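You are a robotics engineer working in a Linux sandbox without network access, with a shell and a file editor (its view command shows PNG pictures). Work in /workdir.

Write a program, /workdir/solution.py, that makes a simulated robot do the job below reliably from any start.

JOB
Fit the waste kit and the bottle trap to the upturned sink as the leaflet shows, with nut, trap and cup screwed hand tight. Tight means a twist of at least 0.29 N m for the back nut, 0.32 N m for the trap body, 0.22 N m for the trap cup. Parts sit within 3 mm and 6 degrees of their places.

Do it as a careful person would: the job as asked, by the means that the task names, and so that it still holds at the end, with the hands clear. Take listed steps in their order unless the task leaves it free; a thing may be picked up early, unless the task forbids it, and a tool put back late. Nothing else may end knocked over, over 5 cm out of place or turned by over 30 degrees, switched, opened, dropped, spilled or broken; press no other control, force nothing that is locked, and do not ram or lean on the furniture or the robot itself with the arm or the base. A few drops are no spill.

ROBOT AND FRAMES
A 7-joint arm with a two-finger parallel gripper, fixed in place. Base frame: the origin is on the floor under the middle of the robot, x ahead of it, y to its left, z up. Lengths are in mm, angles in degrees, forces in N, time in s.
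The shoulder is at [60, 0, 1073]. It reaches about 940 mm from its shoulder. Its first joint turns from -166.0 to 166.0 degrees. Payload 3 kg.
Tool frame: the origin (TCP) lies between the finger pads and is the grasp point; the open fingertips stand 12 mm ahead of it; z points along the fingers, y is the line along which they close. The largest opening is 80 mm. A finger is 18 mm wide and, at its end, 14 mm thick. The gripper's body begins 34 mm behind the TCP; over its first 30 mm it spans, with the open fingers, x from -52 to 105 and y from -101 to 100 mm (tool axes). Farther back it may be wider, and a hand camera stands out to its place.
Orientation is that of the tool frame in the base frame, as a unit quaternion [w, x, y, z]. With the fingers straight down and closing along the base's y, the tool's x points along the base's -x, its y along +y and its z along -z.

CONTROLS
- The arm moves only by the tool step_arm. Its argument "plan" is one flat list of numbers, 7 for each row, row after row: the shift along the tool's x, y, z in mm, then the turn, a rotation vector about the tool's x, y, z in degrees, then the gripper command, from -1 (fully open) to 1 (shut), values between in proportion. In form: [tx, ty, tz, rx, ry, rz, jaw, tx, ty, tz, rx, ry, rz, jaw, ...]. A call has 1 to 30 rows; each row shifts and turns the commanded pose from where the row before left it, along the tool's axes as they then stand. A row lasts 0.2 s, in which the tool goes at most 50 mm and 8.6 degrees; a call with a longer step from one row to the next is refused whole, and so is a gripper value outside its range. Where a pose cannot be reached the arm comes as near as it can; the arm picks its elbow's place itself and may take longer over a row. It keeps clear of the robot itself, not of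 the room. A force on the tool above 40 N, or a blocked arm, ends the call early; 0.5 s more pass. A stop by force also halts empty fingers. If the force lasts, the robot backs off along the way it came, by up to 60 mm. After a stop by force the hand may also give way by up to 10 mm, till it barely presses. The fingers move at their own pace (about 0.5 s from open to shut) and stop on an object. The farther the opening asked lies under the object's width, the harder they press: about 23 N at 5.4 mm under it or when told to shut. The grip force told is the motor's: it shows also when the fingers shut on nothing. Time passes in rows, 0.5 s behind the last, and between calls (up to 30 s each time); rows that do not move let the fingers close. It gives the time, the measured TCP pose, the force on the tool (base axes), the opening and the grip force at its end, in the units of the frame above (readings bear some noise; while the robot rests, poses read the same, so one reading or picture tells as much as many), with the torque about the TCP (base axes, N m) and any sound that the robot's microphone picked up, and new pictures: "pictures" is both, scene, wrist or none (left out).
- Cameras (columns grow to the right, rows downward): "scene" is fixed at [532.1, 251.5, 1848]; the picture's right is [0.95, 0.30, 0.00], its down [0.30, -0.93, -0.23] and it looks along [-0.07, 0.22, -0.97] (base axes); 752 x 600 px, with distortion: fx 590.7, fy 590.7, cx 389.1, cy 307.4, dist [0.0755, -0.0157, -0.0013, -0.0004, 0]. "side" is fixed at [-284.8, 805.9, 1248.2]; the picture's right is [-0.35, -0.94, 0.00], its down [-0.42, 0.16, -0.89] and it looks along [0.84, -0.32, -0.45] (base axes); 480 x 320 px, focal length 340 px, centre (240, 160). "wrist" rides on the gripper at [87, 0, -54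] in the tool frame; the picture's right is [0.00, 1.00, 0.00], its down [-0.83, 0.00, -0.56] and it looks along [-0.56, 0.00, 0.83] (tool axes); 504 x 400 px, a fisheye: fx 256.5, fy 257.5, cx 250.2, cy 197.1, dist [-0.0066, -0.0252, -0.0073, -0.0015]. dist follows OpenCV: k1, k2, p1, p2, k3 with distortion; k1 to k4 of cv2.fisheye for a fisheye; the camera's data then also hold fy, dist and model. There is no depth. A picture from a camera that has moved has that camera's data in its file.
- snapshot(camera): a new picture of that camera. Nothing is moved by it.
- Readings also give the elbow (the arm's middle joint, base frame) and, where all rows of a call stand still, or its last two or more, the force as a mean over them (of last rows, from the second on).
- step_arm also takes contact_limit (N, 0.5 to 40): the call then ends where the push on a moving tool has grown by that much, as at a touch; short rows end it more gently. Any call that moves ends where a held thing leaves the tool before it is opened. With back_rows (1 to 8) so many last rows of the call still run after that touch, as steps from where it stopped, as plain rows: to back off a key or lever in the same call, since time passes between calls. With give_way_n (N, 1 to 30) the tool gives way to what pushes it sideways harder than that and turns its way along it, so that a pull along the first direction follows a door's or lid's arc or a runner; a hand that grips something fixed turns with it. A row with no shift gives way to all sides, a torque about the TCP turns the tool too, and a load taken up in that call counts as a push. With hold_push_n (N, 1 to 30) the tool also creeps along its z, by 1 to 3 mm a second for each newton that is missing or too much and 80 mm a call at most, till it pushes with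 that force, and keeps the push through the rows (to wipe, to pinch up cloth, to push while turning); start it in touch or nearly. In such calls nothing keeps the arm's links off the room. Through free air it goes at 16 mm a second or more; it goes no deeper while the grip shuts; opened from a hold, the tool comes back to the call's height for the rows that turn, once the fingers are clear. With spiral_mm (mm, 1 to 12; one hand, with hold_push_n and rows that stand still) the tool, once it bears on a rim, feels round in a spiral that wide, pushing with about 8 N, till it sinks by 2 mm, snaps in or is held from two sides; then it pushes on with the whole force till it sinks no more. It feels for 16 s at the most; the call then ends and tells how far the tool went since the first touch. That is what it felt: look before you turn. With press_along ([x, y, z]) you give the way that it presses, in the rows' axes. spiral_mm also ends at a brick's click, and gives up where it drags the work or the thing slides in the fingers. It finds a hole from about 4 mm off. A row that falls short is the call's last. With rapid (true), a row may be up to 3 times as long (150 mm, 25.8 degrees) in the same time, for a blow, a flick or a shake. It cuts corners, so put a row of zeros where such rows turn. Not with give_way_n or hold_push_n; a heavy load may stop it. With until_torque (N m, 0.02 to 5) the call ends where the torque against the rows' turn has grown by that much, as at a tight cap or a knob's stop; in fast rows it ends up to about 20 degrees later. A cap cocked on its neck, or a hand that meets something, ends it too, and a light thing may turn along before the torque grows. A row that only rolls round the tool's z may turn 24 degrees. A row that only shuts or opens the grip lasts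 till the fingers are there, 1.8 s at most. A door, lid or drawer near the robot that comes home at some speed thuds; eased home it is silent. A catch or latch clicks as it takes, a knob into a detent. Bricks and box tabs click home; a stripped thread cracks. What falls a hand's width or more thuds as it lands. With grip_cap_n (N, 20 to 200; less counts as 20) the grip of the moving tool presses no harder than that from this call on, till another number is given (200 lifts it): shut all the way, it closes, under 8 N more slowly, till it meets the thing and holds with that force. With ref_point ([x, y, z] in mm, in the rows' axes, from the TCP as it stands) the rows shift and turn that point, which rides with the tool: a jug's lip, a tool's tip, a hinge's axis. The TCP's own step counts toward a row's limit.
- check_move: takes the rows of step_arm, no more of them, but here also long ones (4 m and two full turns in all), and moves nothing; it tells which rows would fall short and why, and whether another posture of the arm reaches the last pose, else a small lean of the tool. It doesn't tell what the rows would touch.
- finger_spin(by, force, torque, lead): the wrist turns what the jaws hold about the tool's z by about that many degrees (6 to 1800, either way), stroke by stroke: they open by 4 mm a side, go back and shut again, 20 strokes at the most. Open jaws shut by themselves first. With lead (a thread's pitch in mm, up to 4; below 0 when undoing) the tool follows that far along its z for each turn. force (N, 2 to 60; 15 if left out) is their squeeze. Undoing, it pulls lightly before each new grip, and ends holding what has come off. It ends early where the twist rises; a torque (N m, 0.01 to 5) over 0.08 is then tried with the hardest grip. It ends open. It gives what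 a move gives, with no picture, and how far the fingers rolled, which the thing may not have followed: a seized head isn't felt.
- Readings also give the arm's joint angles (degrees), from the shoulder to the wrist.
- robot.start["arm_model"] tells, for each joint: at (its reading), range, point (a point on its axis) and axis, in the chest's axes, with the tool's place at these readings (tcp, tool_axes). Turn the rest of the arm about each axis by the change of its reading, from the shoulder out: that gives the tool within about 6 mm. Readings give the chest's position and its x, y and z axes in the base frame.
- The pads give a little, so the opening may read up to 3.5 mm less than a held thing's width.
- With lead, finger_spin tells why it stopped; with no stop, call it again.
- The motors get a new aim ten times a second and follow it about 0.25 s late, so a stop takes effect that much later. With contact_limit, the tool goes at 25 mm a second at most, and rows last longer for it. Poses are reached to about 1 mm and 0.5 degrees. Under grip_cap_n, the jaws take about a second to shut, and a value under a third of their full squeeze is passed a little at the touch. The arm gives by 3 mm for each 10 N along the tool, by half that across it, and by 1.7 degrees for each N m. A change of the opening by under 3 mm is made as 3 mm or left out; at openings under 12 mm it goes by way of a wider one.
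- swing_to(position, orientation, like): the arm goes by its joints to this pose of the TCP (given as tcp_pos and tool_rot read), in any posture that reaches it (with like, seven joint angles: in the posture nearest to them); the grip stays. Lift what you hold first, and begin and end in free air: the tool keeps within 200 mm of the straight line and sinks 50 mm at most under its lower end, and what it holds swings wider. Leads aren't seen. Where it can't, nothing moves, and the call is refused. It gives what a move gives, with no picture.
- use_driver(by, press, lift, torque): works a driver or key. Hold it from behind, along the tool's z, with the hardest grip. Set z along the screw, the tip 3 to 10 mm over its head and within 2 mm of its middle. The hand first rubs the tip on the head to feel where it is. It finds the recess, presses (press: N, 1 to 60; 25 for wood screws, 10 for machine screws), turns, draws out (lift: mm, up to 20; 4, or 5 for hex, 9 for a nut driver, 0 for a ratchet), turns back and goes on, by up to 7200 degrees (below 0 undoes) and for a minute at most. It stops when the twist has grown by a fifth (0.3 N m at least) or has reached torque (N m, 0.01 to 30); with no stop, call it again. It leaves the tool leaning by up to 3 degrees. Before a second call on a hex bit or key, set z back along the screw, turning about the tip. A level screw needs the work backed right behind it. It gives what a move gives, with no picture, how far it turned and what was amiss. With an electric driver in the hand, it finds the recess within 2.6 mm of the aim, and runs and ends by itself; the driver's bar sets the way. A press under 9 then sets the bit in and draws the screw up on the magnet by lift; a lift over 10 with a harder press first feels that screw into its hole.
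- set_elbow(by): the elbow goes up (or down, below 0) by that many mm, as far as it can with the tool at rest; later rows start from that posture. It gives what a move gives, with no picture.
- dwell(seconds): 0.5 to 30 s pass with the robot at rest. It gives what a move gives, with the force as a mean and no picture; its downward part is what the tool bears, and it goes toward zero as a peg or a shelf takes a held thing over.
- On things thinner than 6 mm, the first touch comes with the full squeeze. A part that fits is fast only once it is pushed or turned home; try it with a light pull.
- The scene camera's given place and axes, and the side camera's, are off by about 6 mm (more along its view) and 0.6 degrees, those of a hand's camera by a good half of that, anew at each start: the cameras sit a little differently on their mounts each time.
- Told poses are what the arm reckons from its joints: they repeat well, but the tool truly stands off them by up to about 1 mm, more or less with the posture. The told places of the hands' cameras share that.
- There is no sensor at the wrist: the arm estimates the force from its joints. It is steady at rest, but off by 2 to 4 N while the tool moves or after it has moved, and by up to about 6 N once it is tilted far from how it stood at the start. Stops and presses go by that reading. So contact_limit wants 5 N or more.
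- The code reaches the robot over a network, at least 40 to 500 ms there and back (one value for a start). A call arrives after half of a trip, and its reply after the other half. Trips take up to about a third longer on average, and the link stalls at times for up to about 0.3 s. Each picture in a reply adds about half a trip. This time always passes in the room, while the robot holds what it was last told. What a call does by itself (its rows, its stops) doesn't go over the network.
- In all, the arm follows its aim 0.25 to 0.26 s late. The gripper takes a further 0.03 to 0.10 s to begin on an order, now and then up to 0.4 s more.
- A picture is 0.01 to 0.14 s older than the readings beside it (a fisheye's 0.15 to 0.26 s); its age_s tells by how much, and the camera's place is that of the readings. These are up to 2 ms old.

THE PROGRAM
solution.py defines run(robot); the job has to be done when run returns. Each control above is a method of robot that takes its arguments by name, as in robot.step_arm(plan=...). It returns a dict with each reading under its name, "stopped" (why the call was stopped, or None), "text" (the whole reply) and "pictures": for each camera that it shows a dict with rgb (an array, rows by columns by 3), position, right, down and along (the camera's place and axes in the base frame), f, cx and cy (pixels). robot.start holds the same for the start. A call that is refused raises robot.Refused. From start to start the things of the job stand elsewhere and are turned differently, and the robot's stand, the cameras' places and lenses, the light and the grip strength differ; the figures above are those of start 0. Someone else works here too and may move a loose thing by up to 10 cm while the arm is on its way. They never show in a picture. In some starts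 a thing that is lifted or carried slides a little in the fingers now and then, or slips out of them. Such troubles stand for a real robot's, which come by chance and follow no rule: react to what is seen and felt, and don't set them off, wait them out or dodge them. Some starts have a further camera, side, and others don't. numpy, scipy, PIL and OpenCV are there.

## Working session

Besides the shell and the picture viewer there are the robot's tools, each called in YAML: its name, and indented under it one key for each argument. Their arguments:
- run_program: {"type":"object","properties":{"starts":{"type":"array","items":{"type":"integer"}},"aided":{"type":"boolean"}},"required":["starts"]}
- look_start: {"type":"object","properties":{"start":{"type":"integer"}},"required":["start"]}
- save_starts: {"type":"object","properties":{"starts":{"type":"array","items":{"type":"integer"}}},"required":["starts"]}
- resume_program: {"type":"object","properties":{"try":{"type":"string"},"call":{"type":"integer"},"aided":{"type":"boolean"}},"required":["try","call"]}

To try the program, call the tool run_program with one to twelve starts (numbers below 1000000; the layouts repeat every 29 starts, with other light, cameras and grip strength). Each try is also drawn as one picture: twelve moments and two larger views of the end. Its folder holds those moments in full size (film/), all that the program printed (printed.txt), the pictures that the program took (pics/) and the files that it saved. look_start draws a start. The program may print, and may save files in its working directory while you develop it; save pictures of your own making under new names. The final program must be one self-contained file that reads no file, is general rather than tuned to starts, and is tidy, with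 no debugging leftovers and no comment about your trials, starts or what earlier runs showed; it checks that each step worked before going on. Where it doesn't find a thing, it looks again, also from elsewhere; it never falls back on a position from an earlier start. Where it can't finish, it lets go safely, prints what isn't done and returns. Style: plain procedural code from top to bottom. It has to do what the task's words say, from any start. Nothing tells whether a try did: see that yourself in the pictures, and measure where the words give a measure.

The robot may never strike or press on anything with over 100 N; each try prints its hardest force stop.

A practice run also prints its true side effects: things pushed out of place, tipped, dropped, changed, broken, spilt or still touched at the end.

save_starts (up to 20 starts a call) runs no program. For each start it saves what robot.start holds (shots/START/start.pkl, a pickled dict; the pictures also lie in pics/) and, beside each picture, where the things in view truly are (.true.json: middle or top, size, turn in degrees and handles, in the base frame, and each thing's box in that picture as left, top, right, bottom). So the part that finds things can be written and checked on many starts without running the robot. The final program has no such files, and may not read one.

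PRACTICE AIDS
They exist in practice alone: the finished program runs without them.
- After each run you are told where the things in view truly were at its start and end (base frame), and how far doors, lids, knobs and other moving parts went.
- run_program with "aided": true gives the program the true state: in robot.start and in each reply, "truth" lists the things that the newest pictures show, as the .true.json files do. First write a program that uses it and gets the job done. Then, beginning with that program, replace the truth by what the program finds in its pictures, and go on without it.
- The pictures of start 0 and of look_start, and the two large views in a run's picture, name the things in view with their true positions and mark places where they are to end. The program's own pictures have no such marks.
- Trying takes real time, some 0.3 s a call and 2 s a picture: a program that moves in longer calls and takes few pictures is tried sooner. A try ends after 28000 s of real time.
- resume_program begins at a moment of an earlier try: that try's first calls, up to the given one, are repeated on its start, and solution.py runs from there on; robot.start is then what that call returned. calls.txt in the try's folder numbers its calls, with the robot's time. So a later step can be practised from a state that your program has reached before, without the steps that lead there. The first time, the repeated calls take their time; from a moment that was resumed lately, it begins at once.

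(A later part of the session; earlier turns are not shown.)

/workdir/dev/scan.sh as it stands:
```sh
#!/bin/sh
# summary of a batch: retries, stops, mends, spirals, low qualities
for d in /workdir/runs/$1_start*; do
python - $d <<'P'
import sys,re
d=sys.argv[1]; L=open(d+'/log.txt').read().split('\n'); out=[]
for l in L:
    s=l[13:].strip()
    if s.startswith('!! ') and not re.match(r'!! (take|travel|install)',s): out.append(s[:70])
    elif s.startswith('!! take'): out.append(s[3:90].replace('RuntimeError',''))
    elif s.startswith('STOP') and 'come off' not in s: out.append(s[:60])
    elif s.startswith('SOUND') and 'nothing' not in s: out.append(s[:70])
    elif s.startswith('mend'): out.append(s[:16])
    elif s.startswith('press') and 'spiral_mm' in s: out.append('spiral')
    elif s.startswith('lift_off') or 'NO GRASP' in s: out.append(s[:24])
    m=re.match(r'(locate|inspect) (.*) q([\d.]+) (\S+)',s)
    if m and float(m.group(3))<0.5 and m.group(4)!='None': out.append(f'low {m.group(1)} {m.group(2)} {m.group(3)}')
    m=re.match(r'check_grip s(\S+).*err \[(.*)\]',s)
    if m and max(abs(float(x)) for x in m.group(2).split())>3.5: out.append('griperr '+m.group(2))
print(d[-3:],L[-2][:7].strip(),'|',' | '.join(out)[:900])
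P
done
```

run_program:
  starts: [224,202,203,204,205,206,207,208,209,210,211,212]
  aided: true

```text
start 224: the program ran to its end; ended at 1803 s after 596 calls; force stops 0; side effects: none; picture: runs/041_start224/film.png
truly, at the start (base frame, mm): rubber seal middle [78.0, 587.0, 762.0], turned -45.0 degrees; overflow collar middle [58.0, 822.0, 762.0], turned -6.0 degrees; slip washer middle [148.0, 658.0, 762.0], turned -45.0 degrees; dip tube middle [513.0, 204.0, 789.0], turned -158.0 degrees; cup seal middle [438.0, 226.0, 762.0], turned -45.0 degrees; back nut middle [-69.0, 688.0, 759.0], turned -174.0 degrees; trap body middle [663.0, 308.0, 779.0], turned -51.0 degrees; trap cup middle [465.0, 90.0, 777.0], turned 35.0 degrees
truly, at the end (base frame, mm): rubber seal middle [318.0, 472.0, 861.0], turned -137.0 degrees; overflow collar middle [332.0, 459.0, 873.0], turned -45.0 degrees; slip washer middle [317.0, 473.0, 885.0], turned 49.0 degrees; dip tube middle [318.0, 473.0, 974.0], turned -98.0 degrees; cup seal middle [319.0, 473.0, 980.0], turned 19.0 degrees; back nut middle [318.0, 473.0, 894.0], turned -118.0 degrees; trap body middle [330.0, 462.0, 946.0], turned -45.0 degrees; trap cup middle [318.0, 473.0, 1007.0], turned 95.0 degrees
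trap body: stopped in row 4: the held thing left the tool; the commanded pose is now the measured one
trap body: the arm fell short
trap body: the arm fell short
trap body: the arm fell short
trap body: the arm fell short

start 202: the program ran to its end; ended at 2617 s after 795 calls; force stops 0; side effects: none; picture: runs/041_start202/film.png
truly, at the start (base frame, mm): rubber seal middle [290.0, 587.0, 762.0], turned -45.0 degrees; overflow collar middle [252.0, 787.0, 762.0], turned -110.0 degrees; slip washer middle [360.0, 658.0, 762.0], turned -45.0 degrees; dip tube middle [851.0, 282.0, 789.0], turned 69.0 degrees; cup seal middle [650.0, 227.0, 762.0], turned -45.0 degrees; back nut middle [214.0, 534.0, 759.0], turned -138.0 degrees; trap body middle [754.0, 60.0, 776.0], turned 31.0 degrees; trap cup middle [744.0, 194.0, 777.0], turned -148.0 degrees; upturned sink middle [532.0, 472.0, 835.0], turned -45.0 degrees; sink kit board middle [509.0, 453.0, 750.0], turned -45.0 degrees
truly, at the end (base frame, mm): rubber seal middle [529.0, 475.0, 861.0], turned -160.0 degrees; overflow collar middle [542.0, 462.0, 873.0], turned -45.0 degrees; slip washer middle [529.0, 475.0, 885.0], turned -163.0 degrees; dip tube middle [529.0, 475.0, 975.0], turned 38.0 degrees; cup seal middle [554.0, 451.0, 945.0], turned -133.0 degrees; back nut middle [529.0, 474.0, 894.0], turned -30.0 degrees; trap body middle [541.0, 464.0, 947.0], turned -43.0 degrees; trap cup middle [744.0, 194.0, 777.0], turned -148.0 degrees; upturned sink middle [531.0, 472.0, 835.0], turned -45.0 degrees; sink kit board middle [509.0, 453.0, 750.0], turned -45.0 degrees
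trap body: stopped in row 5: the held thing left the tool; the commanded pose is now the measured one
cup seal: the cup seal is not to be found
cup seal: the cup seal is not to be found
cup seal: the cup seal is not to be found
cup seal: the cup seal is not to be found
cup seal: the cup seal is not to be found
cup seal: the cup seal is not to be found
cup seal: the cup seal is not to be found
cup seal: the cup seal is not to be found
cup seal: the cup seal is not to be found
cup seal: the cup seal is not to be found
cup seal: the cup seal is not to be found
cup seal: the cup seal is not to be found
Stopped: the cup seal could not be fitted. Not fitted: cup seal, trap cup

start 203: the program ran to its end; ended at 1181 s after 375 calls; force stops 0; side effects: none; picture: runs/041_start203/film.png
truly, at the start (base frame, mm): rubber seal middle [255.0, 693.0, 762.0], turned -45.0 degrees; overflow collar middle [185.0, 622.0, 762.0], turned 120.0 degrees; slip washer middle [325.0, 764.0, 762.0], turned -45.0 degrees; dip tube middle [793.0, 285.0, 789.0], turned 2.0 degrees; cup seal middle [615.0, 332.0, 762.0], turned -45.0 degrees; back nut middle [322.0, 480.0, 758.0], turned 58.0 degrees; trap body middle [722.0, 459.0, 780.0], turned -138.0 degrees; trap cup middle [708.0, 176.0, 777.0], turned 0.0 degrees
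truly, at the end (base frame, mm): rubber seal middle [490.0, 575.0, 861.0], turned -136.0 degrees; overflow collar middle [503.0, 564.0, 873.0], turned -43.0 degrees; slip washer middle [491.0, 576.0, 885.0], turned 14.0 degrees; dip tube middle [490.0, 576.0, 974.0], turned 63.0 degrees; cup seal middle [491.0, 576.0, 980.0], turned 5.0 degrees; back nut middle [491.0, 576.0, 894.0], turned -75.0 degrees; trap body middle [502.0, 565.0, 946.0], turned -45.0 degrees; trap cup middle [491.0, 576.0, 1007.0], turned 122.0 degrees

start 204: the program ran to its end; ended at 1143 s after 392 calls; force stops 0; side effects: none; picture: runs/041_start204/film.png
truly, at the start (base frame, mm): rubber seal middle [219.0, 587.0, 762.0], turned -45.0 degrees; overflow collar middle [236.0, 767.0, 762.0], turned -157.0 degrees; slip washer middle [290.0, 658.0, 762.0], turned -45.0 degrees; dip tube middle [692.0, 148.0, 789.0], turned -145.0 degrees; cup seal middle [580.0, 226.0, 762.0], turned -45.0 degrees; back nut middle [358.0, 755.0, 759.0], turned -141.0 degrees; trap body middle [736.0, 361.0, 779.0], turned -169.0 degrees; trap cup middle [655.0, 66.0, 777.0], turned -157.0 degrees
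truly, at the end (base frame, mm): rubber seal middle [460.0, 472.0, 861.0], turned 14.0 degrees; overflow collar middle [472.0, 459.0, 873.0], turned -45.0 degrees; slip washer middle [460.0, 472.0, 885.0], turned -167.0 degrees; dip tube middle [461.0, 472.0, 974.0], turned -26.0 degrees; cup seal middle [460.0, 472.0, 980.0], turned 16.0 degrees; back nut middle [460.0, 472.0, 894.0], turned -95.0 degrees; trap body middle [472.0, 461.0, 946.0], turned -44.0 degrees; trap cup middle [460.0, 472.0, 1007.0], turned -36.0 degrees
back nut: the back nut is no longer where it was

start 205: the program ran to its end; ended at 1204 s after 413 calls; force stops 0; side effects: none; picture: runs/041_start205/film.png
truly, at the start (base frame, mm): rubber seal middle [148.0, 516.0, 762.0], turned -45.0 degrees; overflow collar middle [177.0, 734.0, 762.0], turned 133.0 degrees; slip washer middle [219.0, 587.0, 762.0], turned -45.0 degrees; dip tube middle [541.0, 36.0, 789.0], turned -105.0 degrees; cup seal middle [509.0, 156.0, 762.0], turned -45.0 degrees; back nut middle [149.0, 392.0, 759.0], turned -121.0 degrees; trap body middle [718.0, 253.0, 778.0], turned -9.0 degrees; trap cup middle [378.0, 158.0, 777.0], turned 129.0 degrees; upturned sink middle [391.0, 401.0, 835.0], turned -45.0 degrees; sink kit board middle [368.0, 382.0, 750.0], turned -45.0 degrees; sink leaflet middle [530.0, 712.0, 873.0], turned -59.0 degrees
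truly, at the end (base frame, mm): rubber seal middle [389.0, 402.0, 861.0], turned -154.0 degrees; overflow collar middle [401.0, 389.0, 873.0], turned -45.0 degrees; slip washer middle [389.0, 403.0, 885.0], turned -171.0 degrees; dip tube middle [390.0, 402.0, 974.0], turned 14.0 degrees; cup seal middle [390.0, 402.0, 980.0], turned 15.0 degrees; back nut middle [389.0, 402.0, 894.0], turned -11.0 degrees; trap body middle [400.0, 391.0, 946.0], turned -46.0 degrees; trap cup middle [389.0, 402.0, 1007.0], turned -138.0 degrees

start 206: the program ran to its end; ended at 1099 s after 351 calls; force stops 0; side effects: none; picture: runs/041_start206/film.png
truly, at the start (base frame, mm): rubber seal middle [290.0, 445.0, 762.0], turned -45.0 degrees; overflow collar middle [240.0, 636.0, 762.0], turned 0.0 degrees; slip washer middle [361.0, 516.0, 762.0], turned -45.0 degrees; dip tube middle [768.0, 14.0, 789.0], turned 63.0 degrees; cup seal middle [651.0, 85.0, 762.0], turned -45.0 degrees; back nut middle [161.0, 490.0, 759.0], turned -2.0 degrees; trap body middle [811.0, 222.0, 776.0], turned 30.0 degrees; trap cup middle [730.0, -58.0, 777.0], turned 29.0 degrees
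truly, at the end (base frame, mm): rubber seal middle [528.0, 333.0, 861.0], turned -161.0 degrees; overflow collar middle [541.0, 320.0, 873.0], turned -44.0 degrees; slip washer middle [528.0, 333.0, 885.0], turned 8.0 degrees; dip tube middle [529.0, 333.0, 974.0], turned 95.0 degrees; cup seal middle [529.0, 333.0, 980.0], turned -15.0 degrees; back nut middle [529.0, 333.0, 894.0], turned -12.0 degrees; trap body middle [540.0, 321.0, 946.0], turned -46.0 degrees; trap cup middle [529.0, 333.0, 1007.0], turned 59.0 degrees
back nut: the arm has no room for the strokes

start 207: the program ran to its end; ended at 1173 s after 364 calls; force stops 0; side effects: none; picture: runs/041_start207/film.png
truly, at the start (base frame, mm): rubber seal middle [254.0, 622.0, 762.0], turned -45.0 degrees; overflow collar middle [225.0, 771.0, 762.0], turned 33.0 degrees; slip washer middle [325.0, 693.0, 762.0], turned -45.0 degrees; dip tube middle [542.0, 217.0, 789.0], turned 64.0 degrees; cup seal middle [615.0, 262.0, 762.0], turned -45.0 degrees; back nut middle [123.0, 694.0, 759.0], turned -5.0 degrees; trap body middle [832.0, 268.0, 779.0], turned -158.0 degrees; trap cup middle [718.0, 289.0, 777.0], turned 44.0 degrees
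truly, at the end (base frame, mm): rubber seal middle [493.0, 509.0, 861.0], turned 11.0 degrees; overflow collar middle [506.0, 495.0, 873.0], turned -45.0 degrees; slip washer middle [493.0, 509.0, 885.0], turned -164.0 degrees; dip tube middle [493.0, 509.0, 974.0], turned -179.0 degrees; cup seal middle [493.0, 509.0, 980.0], turned 11.0 degrees; back nut middle [493.0, 509.0, 894.0], turned -71.0 degrees; trap body middle [504.0, 498.0, 946.0], turned -45.0 degrees; trap cup middle [493.0, 509.0, 1007.0], turned 161.0 degrees

start 208: the program ran to its end; ended at 1242 s after 399 calls; force stops 0; side effects: none; picture: runs/041_start208/film.png
truly, at the start (base frame, mm): rubber seal middle [184.0, 622.0, 762.0], turned -45.0 degrees; overflow collar middle [141.0, 810.0, 762.0], turned 114.0 degrees; slip washer middle [255.0, 693.0, 762.0], turned -45.0 degrees; dip tube middle [742.0, 368.0, 789.0], turned 133.0 degrees; cup seal middle [544.0, 262.0, 762.0], turned -45.0 degrees; back nut middle [39.0, 657.0, 759.0], turned 128.0 degrees; trap body middle [808.0, 255.0, 776.0], turned -53.0 degrees; trap cup middle [667.0, 210.0, 777.0], turned 61.0 degrees
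truly, at the end (base frame, mm): rubber seal middle [425.0, 508.0, 861.0], turned 16.0 degrees; overflow collar middle [438.0, 495.0, 873.0], turned -46.0 degrees; slip washer middle [425.0, 508.0, 885.0], turned -166.0 degrees; dip tube middle [425.0, 508.0, 974.0], turned -167.0 degrees; cup seal middle [424.0, 508.0, 980.0], turned 42.0 degrees; back nut middle [425.0, 508.0, 894.0], turned -178.0 degrees; trap body middle [436.0, 497.0, 946.0], turned -45.0 degrees; trap cup middle [425.0, 508.0, 1007.0], turned 127.0 degrees

start 209: the program ran to its end; ended at 1120 s after 368 calls; force stops 0; side effects: none; picture: runs/041_start209/film.png
truly, at the start (base frame, mm): rubber seal middle [219.0, 587.0, 762.0], turned -45.0 degrees; overflow collar middle [222.0, 817.0, 762.0], turned -158.0 degrees; slip washer middle [290.0, 658.0, 762.0], turned -45.0 degrees; dip tube middle [692.0, 160.0, 789.0], turned -57.0 degrees; cup seal middle [580.0, 226.0, 762.0], turned -45.0 degrees; back nut middle [147.0, 710.0, 759.0], turned 45.0 degrees; trap body middle [748.0, 268.0, 780.0], turned -164.0 degrees; trap cup middle [605.0, 127.0, 777.0], turned 52.0 degrees
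truly, at the end (base frame, mm): rubber seal middle [460.0, 474.0, 861.0], turned 10.0 degrees; overflow collar middle [472.0, 461.0, 873.0], turned -45.0 degrees; slip washer middle [460.0, 473.0, 885.0], turned -165.0 degrees; dip tube middle [460.0, 473.0, 974.0], turned 64.0 degrees; cup seal middle [460.0, 473.0, 980.0], turned -11.0 degrees; back nut middle [460.0, 473.0, 894.0], turned 67.0 degrees; trap body middle [471.0, 462.0, 946.0], turned -46.0 degrees; trap cup middle [460.0, 473.0, 1007.0], turned 175.0 degrees

start 210: the program ran to its end; ended at 1082 s after 348 calls; force stops 0; side effects: none; picture: runs/041_start210/film.png
truly, at the start (base frame, mm): rubber seal middle [219.0, 587.0, 762.0], turned -45.0 degrees; overflow collar middle [183.0, 768.0, 762.0], turned 175.0 degrees; slip washer middle [290.0, 658.0, 762.0], turned -45.0 degrees; dip tube middle [563.0, 127.0, 789.0], turned 152.0 degrees; cup seal middle [580.0, 226.0, 762.0], turned -45.0 degrees; back nut middle [108.0, 617.0, 759.0], turned 70.0 degrees; trap body middle [785.0, 363.0, 773.0], turned -34.0 degrees; trap cup middle [764.0, 165.0, 777.0], turned -130.0 degrees; upturned sink middle [462.0, 471.0, 835.0], turned -45.0 degrees; sink kit board middle [438.0, 453.0, 750.0], turned -45.0 degrees
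truly, at the end (base frame, mm): rubber seal middle [460.0, 472.0, 861.0], turned 14.0 degrees; overflow collar middle [473.0, 459.0, 873.0], turned -45.0 degrees; slip washer middle [460.0, 472.0, 885.0], turned -163.0 degrees; dip tube middle [460.0, 472.0, 974.0], turned -91.0 degrees; cup seal middle [460.0, 472.0, 980.0], turned 8.0 degrees; back nut middle [460.0, 472.0, 894.0], turned -53.0 degrees; trap body middle [471.0, 461.0, 946.0], turned -45.0 degrees; trap cup middle [460.0, 472.0, 1007.0], turned -71.0 degrees

start 211: the program ran to its end; ended at 1161 s after 399 calls; force stops 0; side effects: none; picture: runs/041_start211/film.png
truly, at the start (base frame, mm): rubber seal middle [290.0, 516.0, 762.0], turned -45.0 degrees; overflow collar middle [211.0, 567.0, 762.0], turned 50.0 degrees; slip washer middle [361.0, 587.0, 762.0], turned -45.0 degrees; dip tube middle [835.0, 355.0, 756.0], turned 133.0 degrees; cup seal middle [651.0, 156.0, 762.0], turned -45.0 degrees; back nut middle [257.0, 426.0, 759.0], turned 119.0 degrees; trap body middle [816.0, 223.0, 780.0], turned 103.0 degrees; trap cup middle [742.0, 36.0, 777.0], turned 114.0 degrees; upturned sink middle [533.0, 401.0, 835.0], turned -45.0 degrees
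truly, at the end (base frame, mm): rubber seal middle [529.0, 401.0, 861.0], turned -162.0 degrees; overflow collar middle [542.0, 388.0, 873.0], turned -45.0 degrees; dip tube middle [528.0, 402.0, 975.0], turned -71.0 degrees; cup seal middle [528.0, 401.0, 980.0], turned -178.0 degrees; back nut middle [528.0, 402.0, 894.0], turned 71.0 degrees; trap body middle [540.0, 391.0, 947.0], turned -42.0 degrees; trap cup middle [528.0, 402.0, 1007.0], turned -125.0 degrees

start 212: the program ran to its end; ended at 1189 s after 385 calls; force stops 0; side effects: none; picture: runs/041_start212/film.png
truly, at the start (base frame, mm): rubber seal middle [255.0, 693.0, 762.0], turned -45.0 degrees; overflow collar middle [165.0, 651.0, 762.0], turned -17.0 degrees; slip washer middle [325.0, 764.0, 762.0], turned -45.0 degrees; dip tube middle [701.0, 347.0, 789.0], turned 4.0 degrees; cup seal middle [615.0, 332.0, 762.0], turned -45.0 degrees; back nut middle [128.0, 779.0, 759.0], turned 157.0 degrees; trap body middle [664.0, 247.0, 780.0], turned 25.0 degrees; trap cup middle [746.0, 187.0, 773.0], turned -126.0 degrees
truly, at the end (base frame, mm): rubber seal middle [494.0, 580.0, 861.0], turned 18.0 degrees; overflow collar middle [507.0, 567.0, 873.0], turned -45.0 degrees; slip washer middle [494.0, 581.0, 885.0], turned 20.0 degrees; dip tube middle [494.0, 579.0, 974.0], turned -29.0 degrees; cup seal middle [495.0, 580.0, 980.0], turned 13.0 degrees; back nut middle [494.0, 580.0, 894.0], turned -147.0 degrees; trap body middle [505.0, 569.0, 946.0], turned -46.0 degrees; trap cup middle [494.0, 580.0, 1007.0], turned -61.0 degrees
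back nut: the back nut is no longer where it was
```

```bash
cd /workdir; dev/scan.sh 041 | grep -v "^202\|^224"; echo; awk '/slip washer DONE/{f=1} f' runs/041_start206/log.txt | grep "spin\|STOP\|inspect" | cut -c1-200 | head -14; echo; awk '/back nut DONE/{f=1} /trap body DONE/{f=0} f' runs/041_start224/log.txt | grep -v "locate \(dip\|cup\|trap cup\)\|find_stack" | cut -c1-170 | head -40; echo;  awk '/dip tube DONE/{f=1} f' runs/041_start202/log.txt | cut -c1-170 | head -16
```

```text
203 1180 | mend rubber seal | spiral | lift_off True TRUE [494.
204 1143 | take back nut:  the back nut is no longer where it was q 0.67 w 73.0 v43
205 1204 | mend rubber seal | low inspect cup seal 0.46 | mend cup seal v8
206 1098 | mend rubber seal | STOP the arm has no room for the strokes [529.1 333.6 907.5] | !! spin back nut: RuntimeError the arm has no room for the strokes q 0 | mend back nut v5 | griperr  0.5  2.7 -4.1
207 1173 | mend rubber seal | STOP stopped in row 10: it sank and bears again, or is held  | spiral | lift_off True TRUE [496.
208 1242 | mend rubber seal | mend slip washer | mend trap body v
209 1120 | mend rubber seal | mend back nut v5
210 1082 | mend rubber seal | low inspect dip tube 0.48
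211 1161 | mend rubber seal | griperr 3.4 2.9 5.3 | griperr -2.6 -3.6  5.2 | griperr -3.1 -3.6  4.7 | mend cup seal v8
212 1189 | griperr  4.9  2.9 -4.2 | griperr -0.3  4.6 -3.8 | griperr  0.2  5.5 -4.6 | mend rubber seal | take back nut:  the back nut is no longer where it was q 0.7 w 72.9 v46

   408 c169   spin ('back nut', 60, 0.35) False ['fingers rolled: 60.0'] [ 1.5  0.3 58.3] w77.4 j[ 32.  17.   4. 121.  -1.  41.   6.] v51
   461 c172      STOP the arm has no room for the strokes [529.1 333.6 907.5] F [0.2, -1.0, -1.1]
   461 c172   !! spin back nut: RuntimeError the arm has no room for the strokes q 0.68 w 60.6 v51
   485 c183   inspect back nut q0.74 [ 0.2  0.  47.8] h-0.0 l0.7 TRUE [529.0, 334.0, 900.0] y-140.0 t0 v54
   501 c190    spin ('back nut', 60, 0.35) False ['fingers rolled: 60.0'] [ 0.2 -0.1 55.4] w77.1 j[ 52.  18. -17. 122.   8.  41. -45.] v54
   558 c193    spin ('back nut', 800, 0.35) False ['fingers rolled: 800.0'] [ 1.2  0.1 49.5] w76.5 j[ 49.  19. -14. 121.   7.  41. -39.] v54
   578 c196    spin ('back nut', 800, 0.35) True ['fingers rolled: 87.0'] [ 1.3 -0.6 48.2] w77.7 j[ 36.  18.  -1. 122.   1.  40. -78.] v54
   589 c197    spin ('back nut', 35, 0.45) True ['fingers rolled: 1.0'] [ 1.  -0.9 48. ] w76.5 j[ 36.  18.  -0. 122.   1.  40. -76.] v54
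   607 c205   inspect back nut q0.65 [ 0.1  0.1 41.7] h-0.0 l0.5 TRUE [529.0, 333.0, 894.0] y-13.0 t0 v57
   727 c249   spin ('trap body', 60, 0.38) False ['fingers rolled: 60.0'] [  0.1  -0.9 146. ] w68.4 j[ 45.   9. -10. 118.   1.  52.  50.] v66
   784 c252   spin ('trap body', 800, 0.38) False ['fingers rolled: 800.0'] [  0.2  -0.7 140.9] w67.5 j[ 22.  10.  14. 119.  -4.  52. -37.] v66
   805 c255   spin ('trap body', 800, 0.38) True ['fingers rolled: 177.0'] [  0.4  -1.  139.8] w67.5 j[ 26.  10.  10. 118.  -3.  52.  43.] v66
   816 c256   spin ('trap body', 35, 0.54) True ['fingers rolled: 1.0'] [  0.4  -1.1 139.7] w66.6 j[ 26.  10.   9. 119.  -3.  52.  48.] v66
   830 c263   inspect trap body q0.66 [-0.2  0.  94.7] h-0.2 l0.2 TRUE [540.0, 322.0, 946.0] y-45.0 t0 v69

   620 c191  install === back nut DONE cpu 93 v58
   620 c191   plan trap body tilt38 lean39 m43 room16.4 z48 -> [300. 120.] up lean38 v58
   650 c198    creep left 0.0  v59
   653 c200      STOP stopped in row 4: the held thing left the tool; the commanded pose is  [617.9 289.8 818.2] F [0.9, 1.8, 1.1]
   653 c200   !! take trap body: RuntimeError stopped in row 4: the held thing left the tool; the commanded pose is now the measured one q 0.59 w 0.0 v59
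   658 c203   recover  v59
   686 c214   inspect trap body q0.59 None TRUE [668.0, 312.0, 777.0] y-69.0 t72 v62
   698 c218   locate trap body q0.7 [661.5 326.3 779.4] h-69.7 l72.0 err [-1.3  0.1  0. ] y-69.0 t72 v64
   736 c232   plan trap body tilt38 lean39 m36 room12.4 z48 -> [300. 120.] up lean38 v70
   762 c238    creep left 0.0  v71
   766 c241    check_grip s0.66 w52.6 [27.4  0.2 40.5] h76.7 l142.7 err [-0.9  1.3 -0.7] y-69.0 t72 v72
   776 c244   !! travel : RuntimeError the arm fell short q 0.68 w 52.6 v72
   792 c252     creep left 6.8 part [346.5 138.8 -73.6] h-24.5 l72.0 v72
   794 c254     let_go [330.2  96.3 -55.4] F[1.4, 1.7, 0.0] v72
   795 c255    put_down [606.1 293.6 839.4] h1.4 l140.7 v72
   795 c255   recover  v72
   824 c266   inspect trap body q0.68 None TRUE [669.0, 311.0, 777.0] y-70.0 t72 v75
   836 c270   locate trap body q0.72 [663.5 325.4 778.8] h-70.5 l72.2 err [-0.4  0.1 -0.5] y-70.0 t72 v77
   873 c284   plan trap body tilt38 lean39 m32 room11.8 z48 -> [300. 120.] up lean38 v83
   904 c291    creep left 0.0  v84
   908 c294    check_grip s0.65 w52.8 [28.6  0.1 40.3] h75.5 l141.7 err [-0.8  1.2 -0.6] y-70.0 t73 v85
   917 c297   !! travel : RuntimeError the arm fell short q 0.67 w 52.8 v85
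   932 c305     creep left 5.0 part [348.2 139.3 -74. ] h-23.8 l73.8 v85
   934 c307     let_go [331.3  95.8 -56.2] F[0.3, 1.3, 0.6] v85
   936 c308    put_down [606.6 292.4 838.7] h0.7 l140.4 v85
   936 c308   recover  v85
   965 c319   inspect trap body q0.67 None TRUE [671.0, 309.0, 777.0] y-69.0 t72 v88
   976 c323   locate trap body q0.69 [665.  323.9 778.5] h-68.9 l72.4 err [-0.6  0.8 -0.7] y-69.0 t72 v90
  1013 c337   plan trap body tilt38 lean39 m37 room11.6 z48 -> [300. 120.] up lean38 v96
  1043 c344    creep left 0.0  v97
  1047 c347    check_grip s0.66 w52.6 [27.2  0.3 40. ] h77.0 l142.6 err [-0.6  1.2 -0.5] y-68.0 t72 v98
  1055 c350   !! travel : RuntimeError the arm fell short q 0.68 w 52.6 v98
  1071 c358     creep left 5.1 part [351.  138.5 -74.9] h-23.3 l72.0 v98
  1073 c360     let_go [335.5  96.5 -56.7] F[-2.0, 1.3, 0.7] v98
  1074 c361    put_down [610.9 290.2 838.7] h2.4 l140.7 v98
  1074 c361   recover  v98
  1104 c372   inspect trap body q0.68 None TRUE [674.0, 307.0, 777.0] y-71.0 t72 v101
  1116 c376   locate trap body q0.69 [668.8 321.5 779. ] h-70.7 l72.2 err [-0.2  0.2 -0.2] y-71.0 t72 v103
  1153 c390   plan trap body tilt38 lean39 m33 room12.3 z48 -> [380. 100.] up lean38 v109
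  1183 c397    creep left 0.0  v110

  1294 c397  install === dip tube DONE cpu 216 v111
  1352 c412   locate cup seal q0.0 None  v116
  1359 c414   recover  v116
  1375 c421    find_stack s0.75 [528.5 474.7 852.1] h-45.0 l0.0 TRUE [531.0, 472.0, 835.0] y-45.0 t0 v119
  1375 c421   inspect cup seal q0.12 None TRUE [554.0, 451.0, 945.0] y-133.0 t90 v119
  1457 c444   locate cup seal q0.15 None  v126
  1470 c449   locate trap cup q0.8 [743.6 194.4 777.5] h-45.7 l0.0 err [-0.4  0.4  0.5] y-148.0 t0 v128
  1475 c451   recover  v128
  1493 c458    find_stack s0.76 [528.7 474.8 852.1] h-45.0 l0.0 TRUE [531.0, 472.0, 835.0] y-45.0 t0 v131
  1493 c458   inspect cup seal q0.19 None TRUE [554.0, 451.0, 945.0] y-133.0 t90 v131
  1575 c481   locate cup seal q0.13 None  v138
  1587 c485   locate trap cup q0.79 [743.8 194.5 777.3] h-45.7 l0.0 err [-0.2  0.5  0.3] y-148.0 t0 v140
  1592 c487   recover  v140
  1609 c493    find_stack s0.77 [528.6 474.9 852.1] h-45.2 l0.0 TRUE [531.0, 472.0, 835.0] y-45.0 t0 v143
  1609 c493   inspect cup seal q0.2 None TRUE [554.0, 451.0, 945.0] y-133.0 t90 v143
  1684 c514   locate cup seal q0.05 None  v150
```

```bash
cd /workdir && ls && wc -l src/* && cat mk.sh && cat dev/scan.sh && ls runs 2>/dev/null | tail -5; ls -d */ 
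```

```text
dev
mk.sh
pics
runs
shots
solution.py
src
start0
sub.py
tmp
tools_m.py
  122 src/p1.py
  216 src/p2.py
  275 src/p3.py
  225 src/p4.py
  118 src/p5.py
  472 src/p6.py
 1428 total
#!/bin/sh
cd /workdir
cat src/p1.py src/p2.py src/p3.py src/p4.py src/p5.py src/p6.py > solution.py
[ "$1" = final ] || cat dev/hooks.py >> solution.py
[ -n "$2" ] && cat $2 >> solution.py
python -m pyflakes solution.py 2>/dev/null | grep -v redefinition; python -c "compile(open('solution.py').read(),'s','exec')"; wc -l solution.py
#!/bin/sh
# summary of a batch: retries, stops, mends, spirals, low qualities
for d in /workdir/runs/$1_start*; do
python - $d <<'P'
import sys,re
d=sys.argv[1]; L=open(d+'/log.txt').read().split('\n'); out=[]
for l in L:
    s=l[13:].strip()
    if s.startswith('!! ') and not re.match(r'!! (take|travel|install)',s): out.append(s[:70])
    elif s.startswith('!! take'): out.append(s[3:90].replace('RuntimeError',''))
    elif s.startswith('STOP') and 'come off' not in s: out.append(s[:60])
    elif s.startswith('SOUND') and 'nothing' not in s: out.append(s[:70])
    elif s.startswith('mend'): out.append(s[:16])
    elif s.startswith('press') and 'spiral_mm' in s: out.append('spiral')
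    elif s.startswith('lift_off') or 'NO GRASP' in s: out.append(s[:24])
    m=re.match(r'(locate|inspect) (.*) q([\d.]+) (\S+)',s)
    if m and float(m.group(3))<0.5 and m.group(4)!='None': out.append(f'low {m.group(1)} {m.group(2)} {m.group(3)}')
    m=re.match(r'check_grip s(\S+).*err \[(.*)\]',s)
    if m and max(abs(float(x)) for x in m.group(2).split())>3.5: out.append('griperr '+m.group(2))
print(d[-3:],L[-2][:7].strip(),'|',' | '.join(out)[:900])
P
done
041_start209
041_start210
041_start211
041_start212
041_start224
dev/
pics/
runs/
shots/
src/
start0/
tmp/
```

```bash
cd /workdir && cat src/p1* src/p2*
```

```text
"""Fits the waste kit and the bottle trap to the upturned sink, in the leaflet's order.

Lengths are in mm and angles in degrees. A pose is a 4 x 4 frame in the base frame. The parts are
found by drawing their known outlines onto the edges in the pictures.
"""
import cv2
import numpy as np
from numpy.linalg import inv, norm
from scipy.spatial.transform import Rotation as Rot

S = {}  # what is known of the robot and of the things on the table


# ---------------------------------------------------------------- frames

def unit(v):
    return np.asarray(v, float) / (norm(v, axis=-1, keepdims=True) + 1e-12)


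def frame(R, p):
    T = np.zeros(np.shape(R)[:-2] + (4, 4))
    T[..., :3, :3], T[..., :3, 3], T[..., 3, 3] = R, p, 1
    return T


def shift(x=0, y=0, z=0):
    return frame(np.eye(3), (x, y, z))


def turn(axis, angle):
    return frame(Rot.from_euler(axis, angle, degrees=True).as_matrix(), 0)


def nudge(d):
    """The frame of a shift d[:3] and a turn d[3:]."""
    return frame(Rot.from_rotvec(np.radians(d[3:])).as_matrix(), d[:3])


def shifted(T, d):
    """The pose T shifted by d[:3] and turned about its own middle by d[3:], along the base's axes."""
    return frame(nudge(d)[:3, :3] @ T[:3, :3], T[:3, 3] + d[:3])


def apply(T, P):
    return P @ np.swapaxes(T[..., :3, :3], -1, -2) + (T[:3, 3] if T.ndim == 2 else T[..., None, :3, 3])


def apart(A, B):
    """The distance and the angle between two poses."""
    return norm(A[:3, 3] - B[:3, 3]), np.degrees(Rot.from_matrix(A[:3, :3].T @ B[:3, :3]).magnitude())


def heading(T):
    return np.degrees(np.arctan2(T[..., 1, 0], T[..., 0, 0]))


def lean(T):
    """How far the z axis is off the vertical, up or down."""
    return np.degrees(np.arccos(np.minimum(np.abs(T[..., 2, 2]), 1)))


def wrap(angle):
    return (angle + 180) % 360 - 180


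EYE = np.eye(4)
DOWN = turn('x', 180)


# ---------------------------------------------------------------- the things

def ring(inner, outer, height):
    return EYE, [(inner, -height / 2), (outer, -height / 2), (outer, height / 2), (inner, height / 2), (inner, -height / 2)]


def branch(z, profile):
    return shift(z=z) @ turn('y', 90), profile


def rectangle(x0, x1, y0, y1, z=0, corner=0):
    """The four sides as wires, each short of the corners by so much."""
    return ([(None, [(x0 + corner, y, z), (x1 - corner, y, z)]) for y in (y0, y1)]
            + [(None, [(x, y0 + corner, z), (x, y1 - corner, z)]) for x in (x0, x1)])


def moved(shape, T):
    return [(None, apply(T, np.array(data, float))) if F is None else (T @ F, data) for F, data in shape]


SEAL, COLLAR, WASHER, NUT, BODY, TUBE, CUP_SEAL, CUP = PARTS = (
    'rubber seal', 'overflow collar', 'slip washer', 'back nut', 'trap body', 'dip tube', 'cup seal', 'trap cup')

# A shape is a list of turned pieces (the frame of the axis, a profile of radii and heights) and wires (None, two ends).
TAIL = [(EYE, [(43.6, 0), (35.6, 7), (23.4, 7), (23.4, 50.8), (19.8, 50.8), (19.8, 67), (16.6, 67), (16.6, 0)])]
PAD = rectangle(-125, -60, -40, 40)
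SINK = TAIL + PAD + rectangle(-185, 185, -114, 114, -98, 25)
PLANK = rectangle(-440, 440, -160, 160)
SHEET = rectangle(-210, 210, 0, 297)
SHAPE = {
    SEAL: [ring(24.4, 30.2, 3.6)],
    COLLAR: [ring(24.4, 30.4, 20), branch(0, [(10, 29), (10, 65), (0, 65)])],
    WASHER: [ring(24.2, 30.3, 3.8)],
    NUT: [ring(24, 30.7, 14)],
    BODY: [(EYE, [(20.5, -43.5), (26.9, -43.5), (26.9, -25.7), (21, -25.7), (21, -15.5), (28.9, -10.8), (28.9, 27.8),
                  (30.8, 27.8), (30.8, 31.7), (26, 31.7), (26, 43.5), (23.8, 43.5), (20.5, -43.5)]),
           branch(8.1, [(18.5, 24), (18.5, 45.6), (22.1, 45.6), (22.1, 61.5), (17.6, 61.5), (17.6, 24)])],
    TUBE: [ring(14, 16.4, 75)],
    CUP_SEAL: [ring(27.6, 30.5, 3.2)],
    CUP: [(EYE, [(0, 14), (27, 14), (27, -25), (31.2, -25), (30, 18.5), (23, 25), (0, 25)])],
}

# A colour is three ranges: red over green, green over blue and brightness, as logarithms taken against the board's wood.
COLOUR = dict.fromkeys(PARTS, ((-0.19, -0.02), (-0.27, -0.07), (-0.3, 1)))
COLOUR[SEAL] = (-0.2, 0.12), (-0.3, 0.12), (-3, -0.8)
COLOUR[COLLAR] = (-0.2, -0.04), (-0.3, -0.12), (-0.9, 0.2)
COLOUR[WASHER] = (-0.8, -0.2), (-1.2, -0.33), (-1.5, 0.1)
COLOUR[CUP_SEAL] = (0.2, 1.5), (-0.2, 0.4), (-2, -0.3)
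TABLE, BOARD, SINK_TOP = 740, 752, 852  # heights over the floor
SEAT = dict(zip(PARTS, (9, 21, 33, 42, 94.5, 122.5, 128, 155)))  # the fitted parts' middles, over the sink's top
RINGS = SEAL, WASHER, CUP_SEAL
KEYED = COLLAR, BODY  # their branches must point to the overflow pipe, along the sink's x
RAILS = {SEAL: (-250, -60), WASHER: (-250, 40), CUP_SEAL: (260, -60)}  # on the board


# ---------------------------------------------------------------- reach and clearance

def learn_arm(start):
    model, chest, axes = start['arm_model'], np.array(start['chest position']), np.array(start['chest axes'])
    S['zero'], S['range'] = np.array(model['at']), np.array(model['range']).T
    S['axes'], S['points'] = unit(np.array(model['axis']) @ axes), np.array(model['point']) @ axes + chest
    S['flange'] = frame(Rot.from_matrix((np.array(model['tool_axes']) @ axes).T).as_matrix(), model['tcp'] @ axes + chest)


def forward(Q):
    """The tool's poses, the joints' axes and the joints' points in the postures Q."""
    R, t = np.tile(np.eye(3), (len(Q), 1, 1)), np.zeros((len(Q), 3))
    axes, points = [], []
    for axis, point, angle in zip(S['axes'], S['points'], np.radians(Q - S['zero']).T):
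        axes.append(R @ axis)
        points.append(R @ point + t)
        K = np.cross(np.eye(3), axis)
        R = R @ (np.eye(3) + np.sin(angle)[:, None, None] * K + (1 - np.cos(angle))[:, None, None] * (K @ K))
        t = points[-1] - R @ point
    return frame(R, t) @ S['flange'], np.stack(axes, 1), np.stack(points, 1)


def postures(T):
    """Elbow-up postures for the tool poses T, and by how many degrees each stays inside the useful joint ranges."""
    goal, along = T[:, :3, 3], T[:, :3, 2]
    wrist = goal - 200 * along - S['points'][0]
    Q = np.tile([0.0, 35, 0, 95, 0, 65, 0], (len(T), 1))
    Q[:, 0] = np.degrees(np.arctan2(wrist[:, 1], wrist[:, 0]))
    ease = np.array([1, 1, 0.3, 1, 1, 1])
    for _ in range(22):
        F, axes, points = forward(Q)
        miss = np.c_[goal - F[:, :3, 3], 300 * (along - F[:, :3, 2])]
        J = np.concatenate([np.cross(axes, F[:, None, :3, 3] - points), 300 * np.cross(axes, F[:, None, :3, 2])], 2)
        J = J[:, :6] * ease[:, None]
        step = np.degrees(np.linalg.solve(J @ J.swapaxes(1, 2) + 200 * np.eye(6), J @ miss[..., None])[..., 0]) * ease
        Q[:, :6] += step / np.maximum(1, np.abs(step).max(1, keepdims=True) / 20)
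    roll = np.degrees(np.arctan2((T[:, :3, 0] * F[:, :3, 1]).sum(1), (T[:, :3, 0] * F[:, :3, 0]).sum(1)))
    low, high = S['range'] + [[0, 0, 0, 30, 0, 0, 10], [0, 0, 0, -10, 0, -4, -10]]
    middle = (low[6] + high[6]) / 2
    Q[:, 6] = wrap(roll - middle) + middle
    return Q, np.where(norm(miss, axis=1) < 2, np.minimum(Q - low, high - Q).min(1), -99)


def pieces(name, T):
    """A part's pieces as solids: pose, half sizes and corner radius."""
    for F, profile in SHAPE[name]:
        r, z = np.array(profile).T
        yield T @ F @ shift(z=(z.max() + z.min()) / 2), (r.max(), r.max(), np.ptp(z) / 2), r.max()


def fixtures():
    """The table, the board, the sink with its tail, cradle and pipe, the leaflet and the rails, as solids."""
    board, sink, leaflet = S['board'], S['sink'], S['leaflet']
    rails = [(board @ shift(u, v + side, 4), (33, 3, 4), 0) for u, v in RAILS.values() for side in (-17, 17)]
    return [(board @ shift(0, 200, -62), (800, 420, 50), 0),
            (board @ shift(z=-6), (440, 160, 6), 0),
            (sink @ shift(z=-99), (186, 114, 2), 10),
            (sink @ shift(z=-50), (163, 91, 50), 35),
            (sink @ shift(z=33), (24, 24, 34), 24),
            (sink @ shift(z=3), (40, 40, 4), 40),
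            (sink @ shift(57, 0, 15), (13, 17, 15), 0),
            (sink @ shift(130, 0, 21) @ turn('y', 90), (11, 11, 60), 11),
            (sink @ shift(178, 0, -30), (15, 13, 55), 0),
            (leaflet @ shift(0, 150, -60), (215, 150, 62), 0), *rails]


def solids(skip=None):
    """All that the arm and its load must keep clear of."""
    return S['fixtures'] + [solid for name, T in S['at'].items() if name != skip for solid in pieces(name, T)]


def gaps(P, things):
    """How far each of the points is from the nearest of the solids."""
    best = np.full(P.shape[:-1], np.inf)
    for T, half, r in things:
        q = np.abs((P - T[:3, 3]) @ T[:3, :3]) - half
        x, y, z = q[..., 0] + r, q[..., 1] + r, q[..., 2]
        side = np.hypot(np.maximum(x, 0), np.maximum(y, 0)) + np.minimum(np.maximum(x, y), 0) - r
        best = np.minimum(best, np.hypot(np.maximum(side, 0), np.maximum(z, 0)) + np.minimum(np.maximum(side, z), 0))
    return best


def hand_balls(opening):
    """Balls (x, y, z, radius) in the tool frame that cover the fingers, the hand and its camera, with their margins."""
    half = opening / 2
    balls = [(x, s * (half + y), z, r) for s in (1, -1) for x in (-9, 0, 9)
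             for y, z, r in ((0, 12, 0), (14, 12, 0), (0, 0, 0), (15, -2, 1), (19, -14, 3), (24, -28, 4))]
    balls += [(x, y, z, 5) for y in np.linspace(-101, 101, 11) for x, z in ((-24, -34), (0, -34), (24, -34), (-32, -75), (32, -75))]
    balls += [(x, y, z, 6) for y in (-25, 25) for x, z in ((-50, -45), (62, -38), (102, -40), (105, -85))]
    balls += [(0, y, -105, 42) for y in (-65, 65)] + [(0, 0, z, 66) for z in (-135, -200, -250)] + [(70, 0, -110, 40)]
    return np.array(balls, float)


def hull(name):
    """Points on a part's rims, in its own frame."""
    return np.vstack([apply(F, circle(r, z, 12)[0]) for F, profile in SHAPE[name] for r, z in dict.fromkeys(profile)])


def clearance(T, Q, opening, things, tips=1):
    """The least gap between the arm and the solids, for each of the tool poses T with its posture.

    The gaps at the fingers' ends count tips times.
    """
    balls, points = hand_balls(opening), forward(Q)[2]
    forearm = np.stack([points[:, 4] + k * (points[:, 3] - points[:, 4]) for k in (0, 0.25, 0.5, 1)], 1)
    room = gaps(np.concatenate([apply(T, balls[:, :3]), forearm], 1), things) - np.r_[balls[:, 3], 85, 90, 85, 85]
    return (room * np.r_[np.where(balls[:, 2] > -5, tips, 1), 1, 1, 1, 1]).min(1)


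# ---------------------------------------------------------------- moving

SHORT = 'the arm fell short'


def note(reply):
    w, x, y, z = reply['tool_rot']
    S['reply'], S['opening'] = reply, reply['gripper_width']
    S['knocks'] += 'passed its limit' in (reply.get('stopped') or '')
    S['tool'] = frame(Rot.from_quat([x, y, z, w]).as_matrix(), reply['tcp_pos'])
    return reply


def step(rows, **options):
    plan = [float(x) for row in rows for x in (*row, S['jaw'])]
    return note(S['robot'].step_arm(plan=plan, **options))


def jaws(opening):
    S['jaw'] = 1 - opening / 40
    step([np.zeros(6)])
    if S['opening'] < opening - 15:
        jaws(0)
        raise RuntimeError('the fingers have spread inside something')


def follow(poses, mm=30, degrees=7, **options):
    """Moves the tool in straight lines through the poses. Tells why it stopped on the way, or None."""
    rows, ends, A = [], [], S['tool']
    for B in poses:
        D = inv(A) @ B
        d = np.r_[D[:3, 3], np.degrees(Rot.from_matrix(D[:3, :3]).as_rotvec())]
        n = int(max(norm(d[:3]) / mm, norm(d[3:]) / degrees)) + 1
        for i in range(n):
            rows.append(np.r_[d[:3] @ nudge(d * i / n)[:3, :3], d[3:]] / n)
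            ends.append(A @ nudge(d * (i + 1) / n))
        A = B
    for i in range(0, len(rows), 30):
        if step(rows[i:i + 30], **options)['stopped']:
            return S['reply']['stopped']
        distance, angle = apart(S['tool'], ends[:i + 30][-1])
        if distance > 6 or angle > 4:
            return SHORT
    return None


def move(*poses, **options):
    why = follow(poses, **options)
    if why:
        raise RuntimeError(why)


def draw_back(T):
    """Backs away to a pose. After a hard push the first move only takes the strain off the arm."""
    for _ in range(3):
        if follow([T], mm=12) != SHORT:
            return


def settle(T):
    """Takes out the last millimetre of a move in free air."""
    for _ in range(3):
        distance, angle = apart(S['tool'], T)
        if distance > 0.45 or angle > 0.5:
            move(T, mm=10)


def raised(T, height):
    """The pose T brought up to that height, and drawn in a little where the arm is stretched."""
    up = max(0, height - T[2, 3])
    out = (T[:3, 3] - S['points'][0]) * [1, 1, 0]
    return shifted(T, np.r_[[0, 0, up] - unit(out) * np.clip(norm(out) - 740, 0, 0.3 * up), 0, 0, 0])


def route(goal):
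    """The lowest way to a pose that clears all things: up, across by the joints, and down."""
    name, now = S['held'], np.array(S['reply']['joint angles'])
    for height in range(int(min(S['tool'][2, 3], goal[2, 3])), 1300, 25):
        ends = np.array([raised(S['tool'], height), raised(goal, height)])
        a, b = postures(ends)[0]
        a[6] = now[6] + wrap(a[6] - now[6])
        distance, angle = apart(*ends)
        Q = np.linspace(a, b, int(max(distance / 20, np.abs(b - a).max() / 6)) + 2)
        way = forward(Q)[0]
        way[[0, -1]] = ends
        hop = distance < 60 and angle < 25
        things = solids(name) + ([] if hop else [(shift(z=BOARD), (2000, 2000, 85), 0)])  # loose parts may stand anywhere
        room = clearance(way, Q, S['opening'], things)
        if name:
            room = np.minimum(room, gaps(apply(way @ S['grip'], hull(name)), things).min(1))
        if room.min() > 18 or (hop and room.min() > min(room[0], room[-1]) - 2 > 3):
            break
    last = np.linspace(way[-1], goal, int(apart(way[-1], goal)[0] / 15) + 2)
    return [*way, *last[1:]]


def travel(goal):
    """Goes to a pose in free air, and keeps the elbow up."""
    why = follow(route(goal))
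    if why == SHORT or abs(S['reply']['joint angles'][2]) > 20 > lean(goal) and not why:
        note(S['robot'].set_elbow(by=100))
    if why == SHORT:
        why = follow(route(goal))
    if why:
        raise RuntimeError(why)
```

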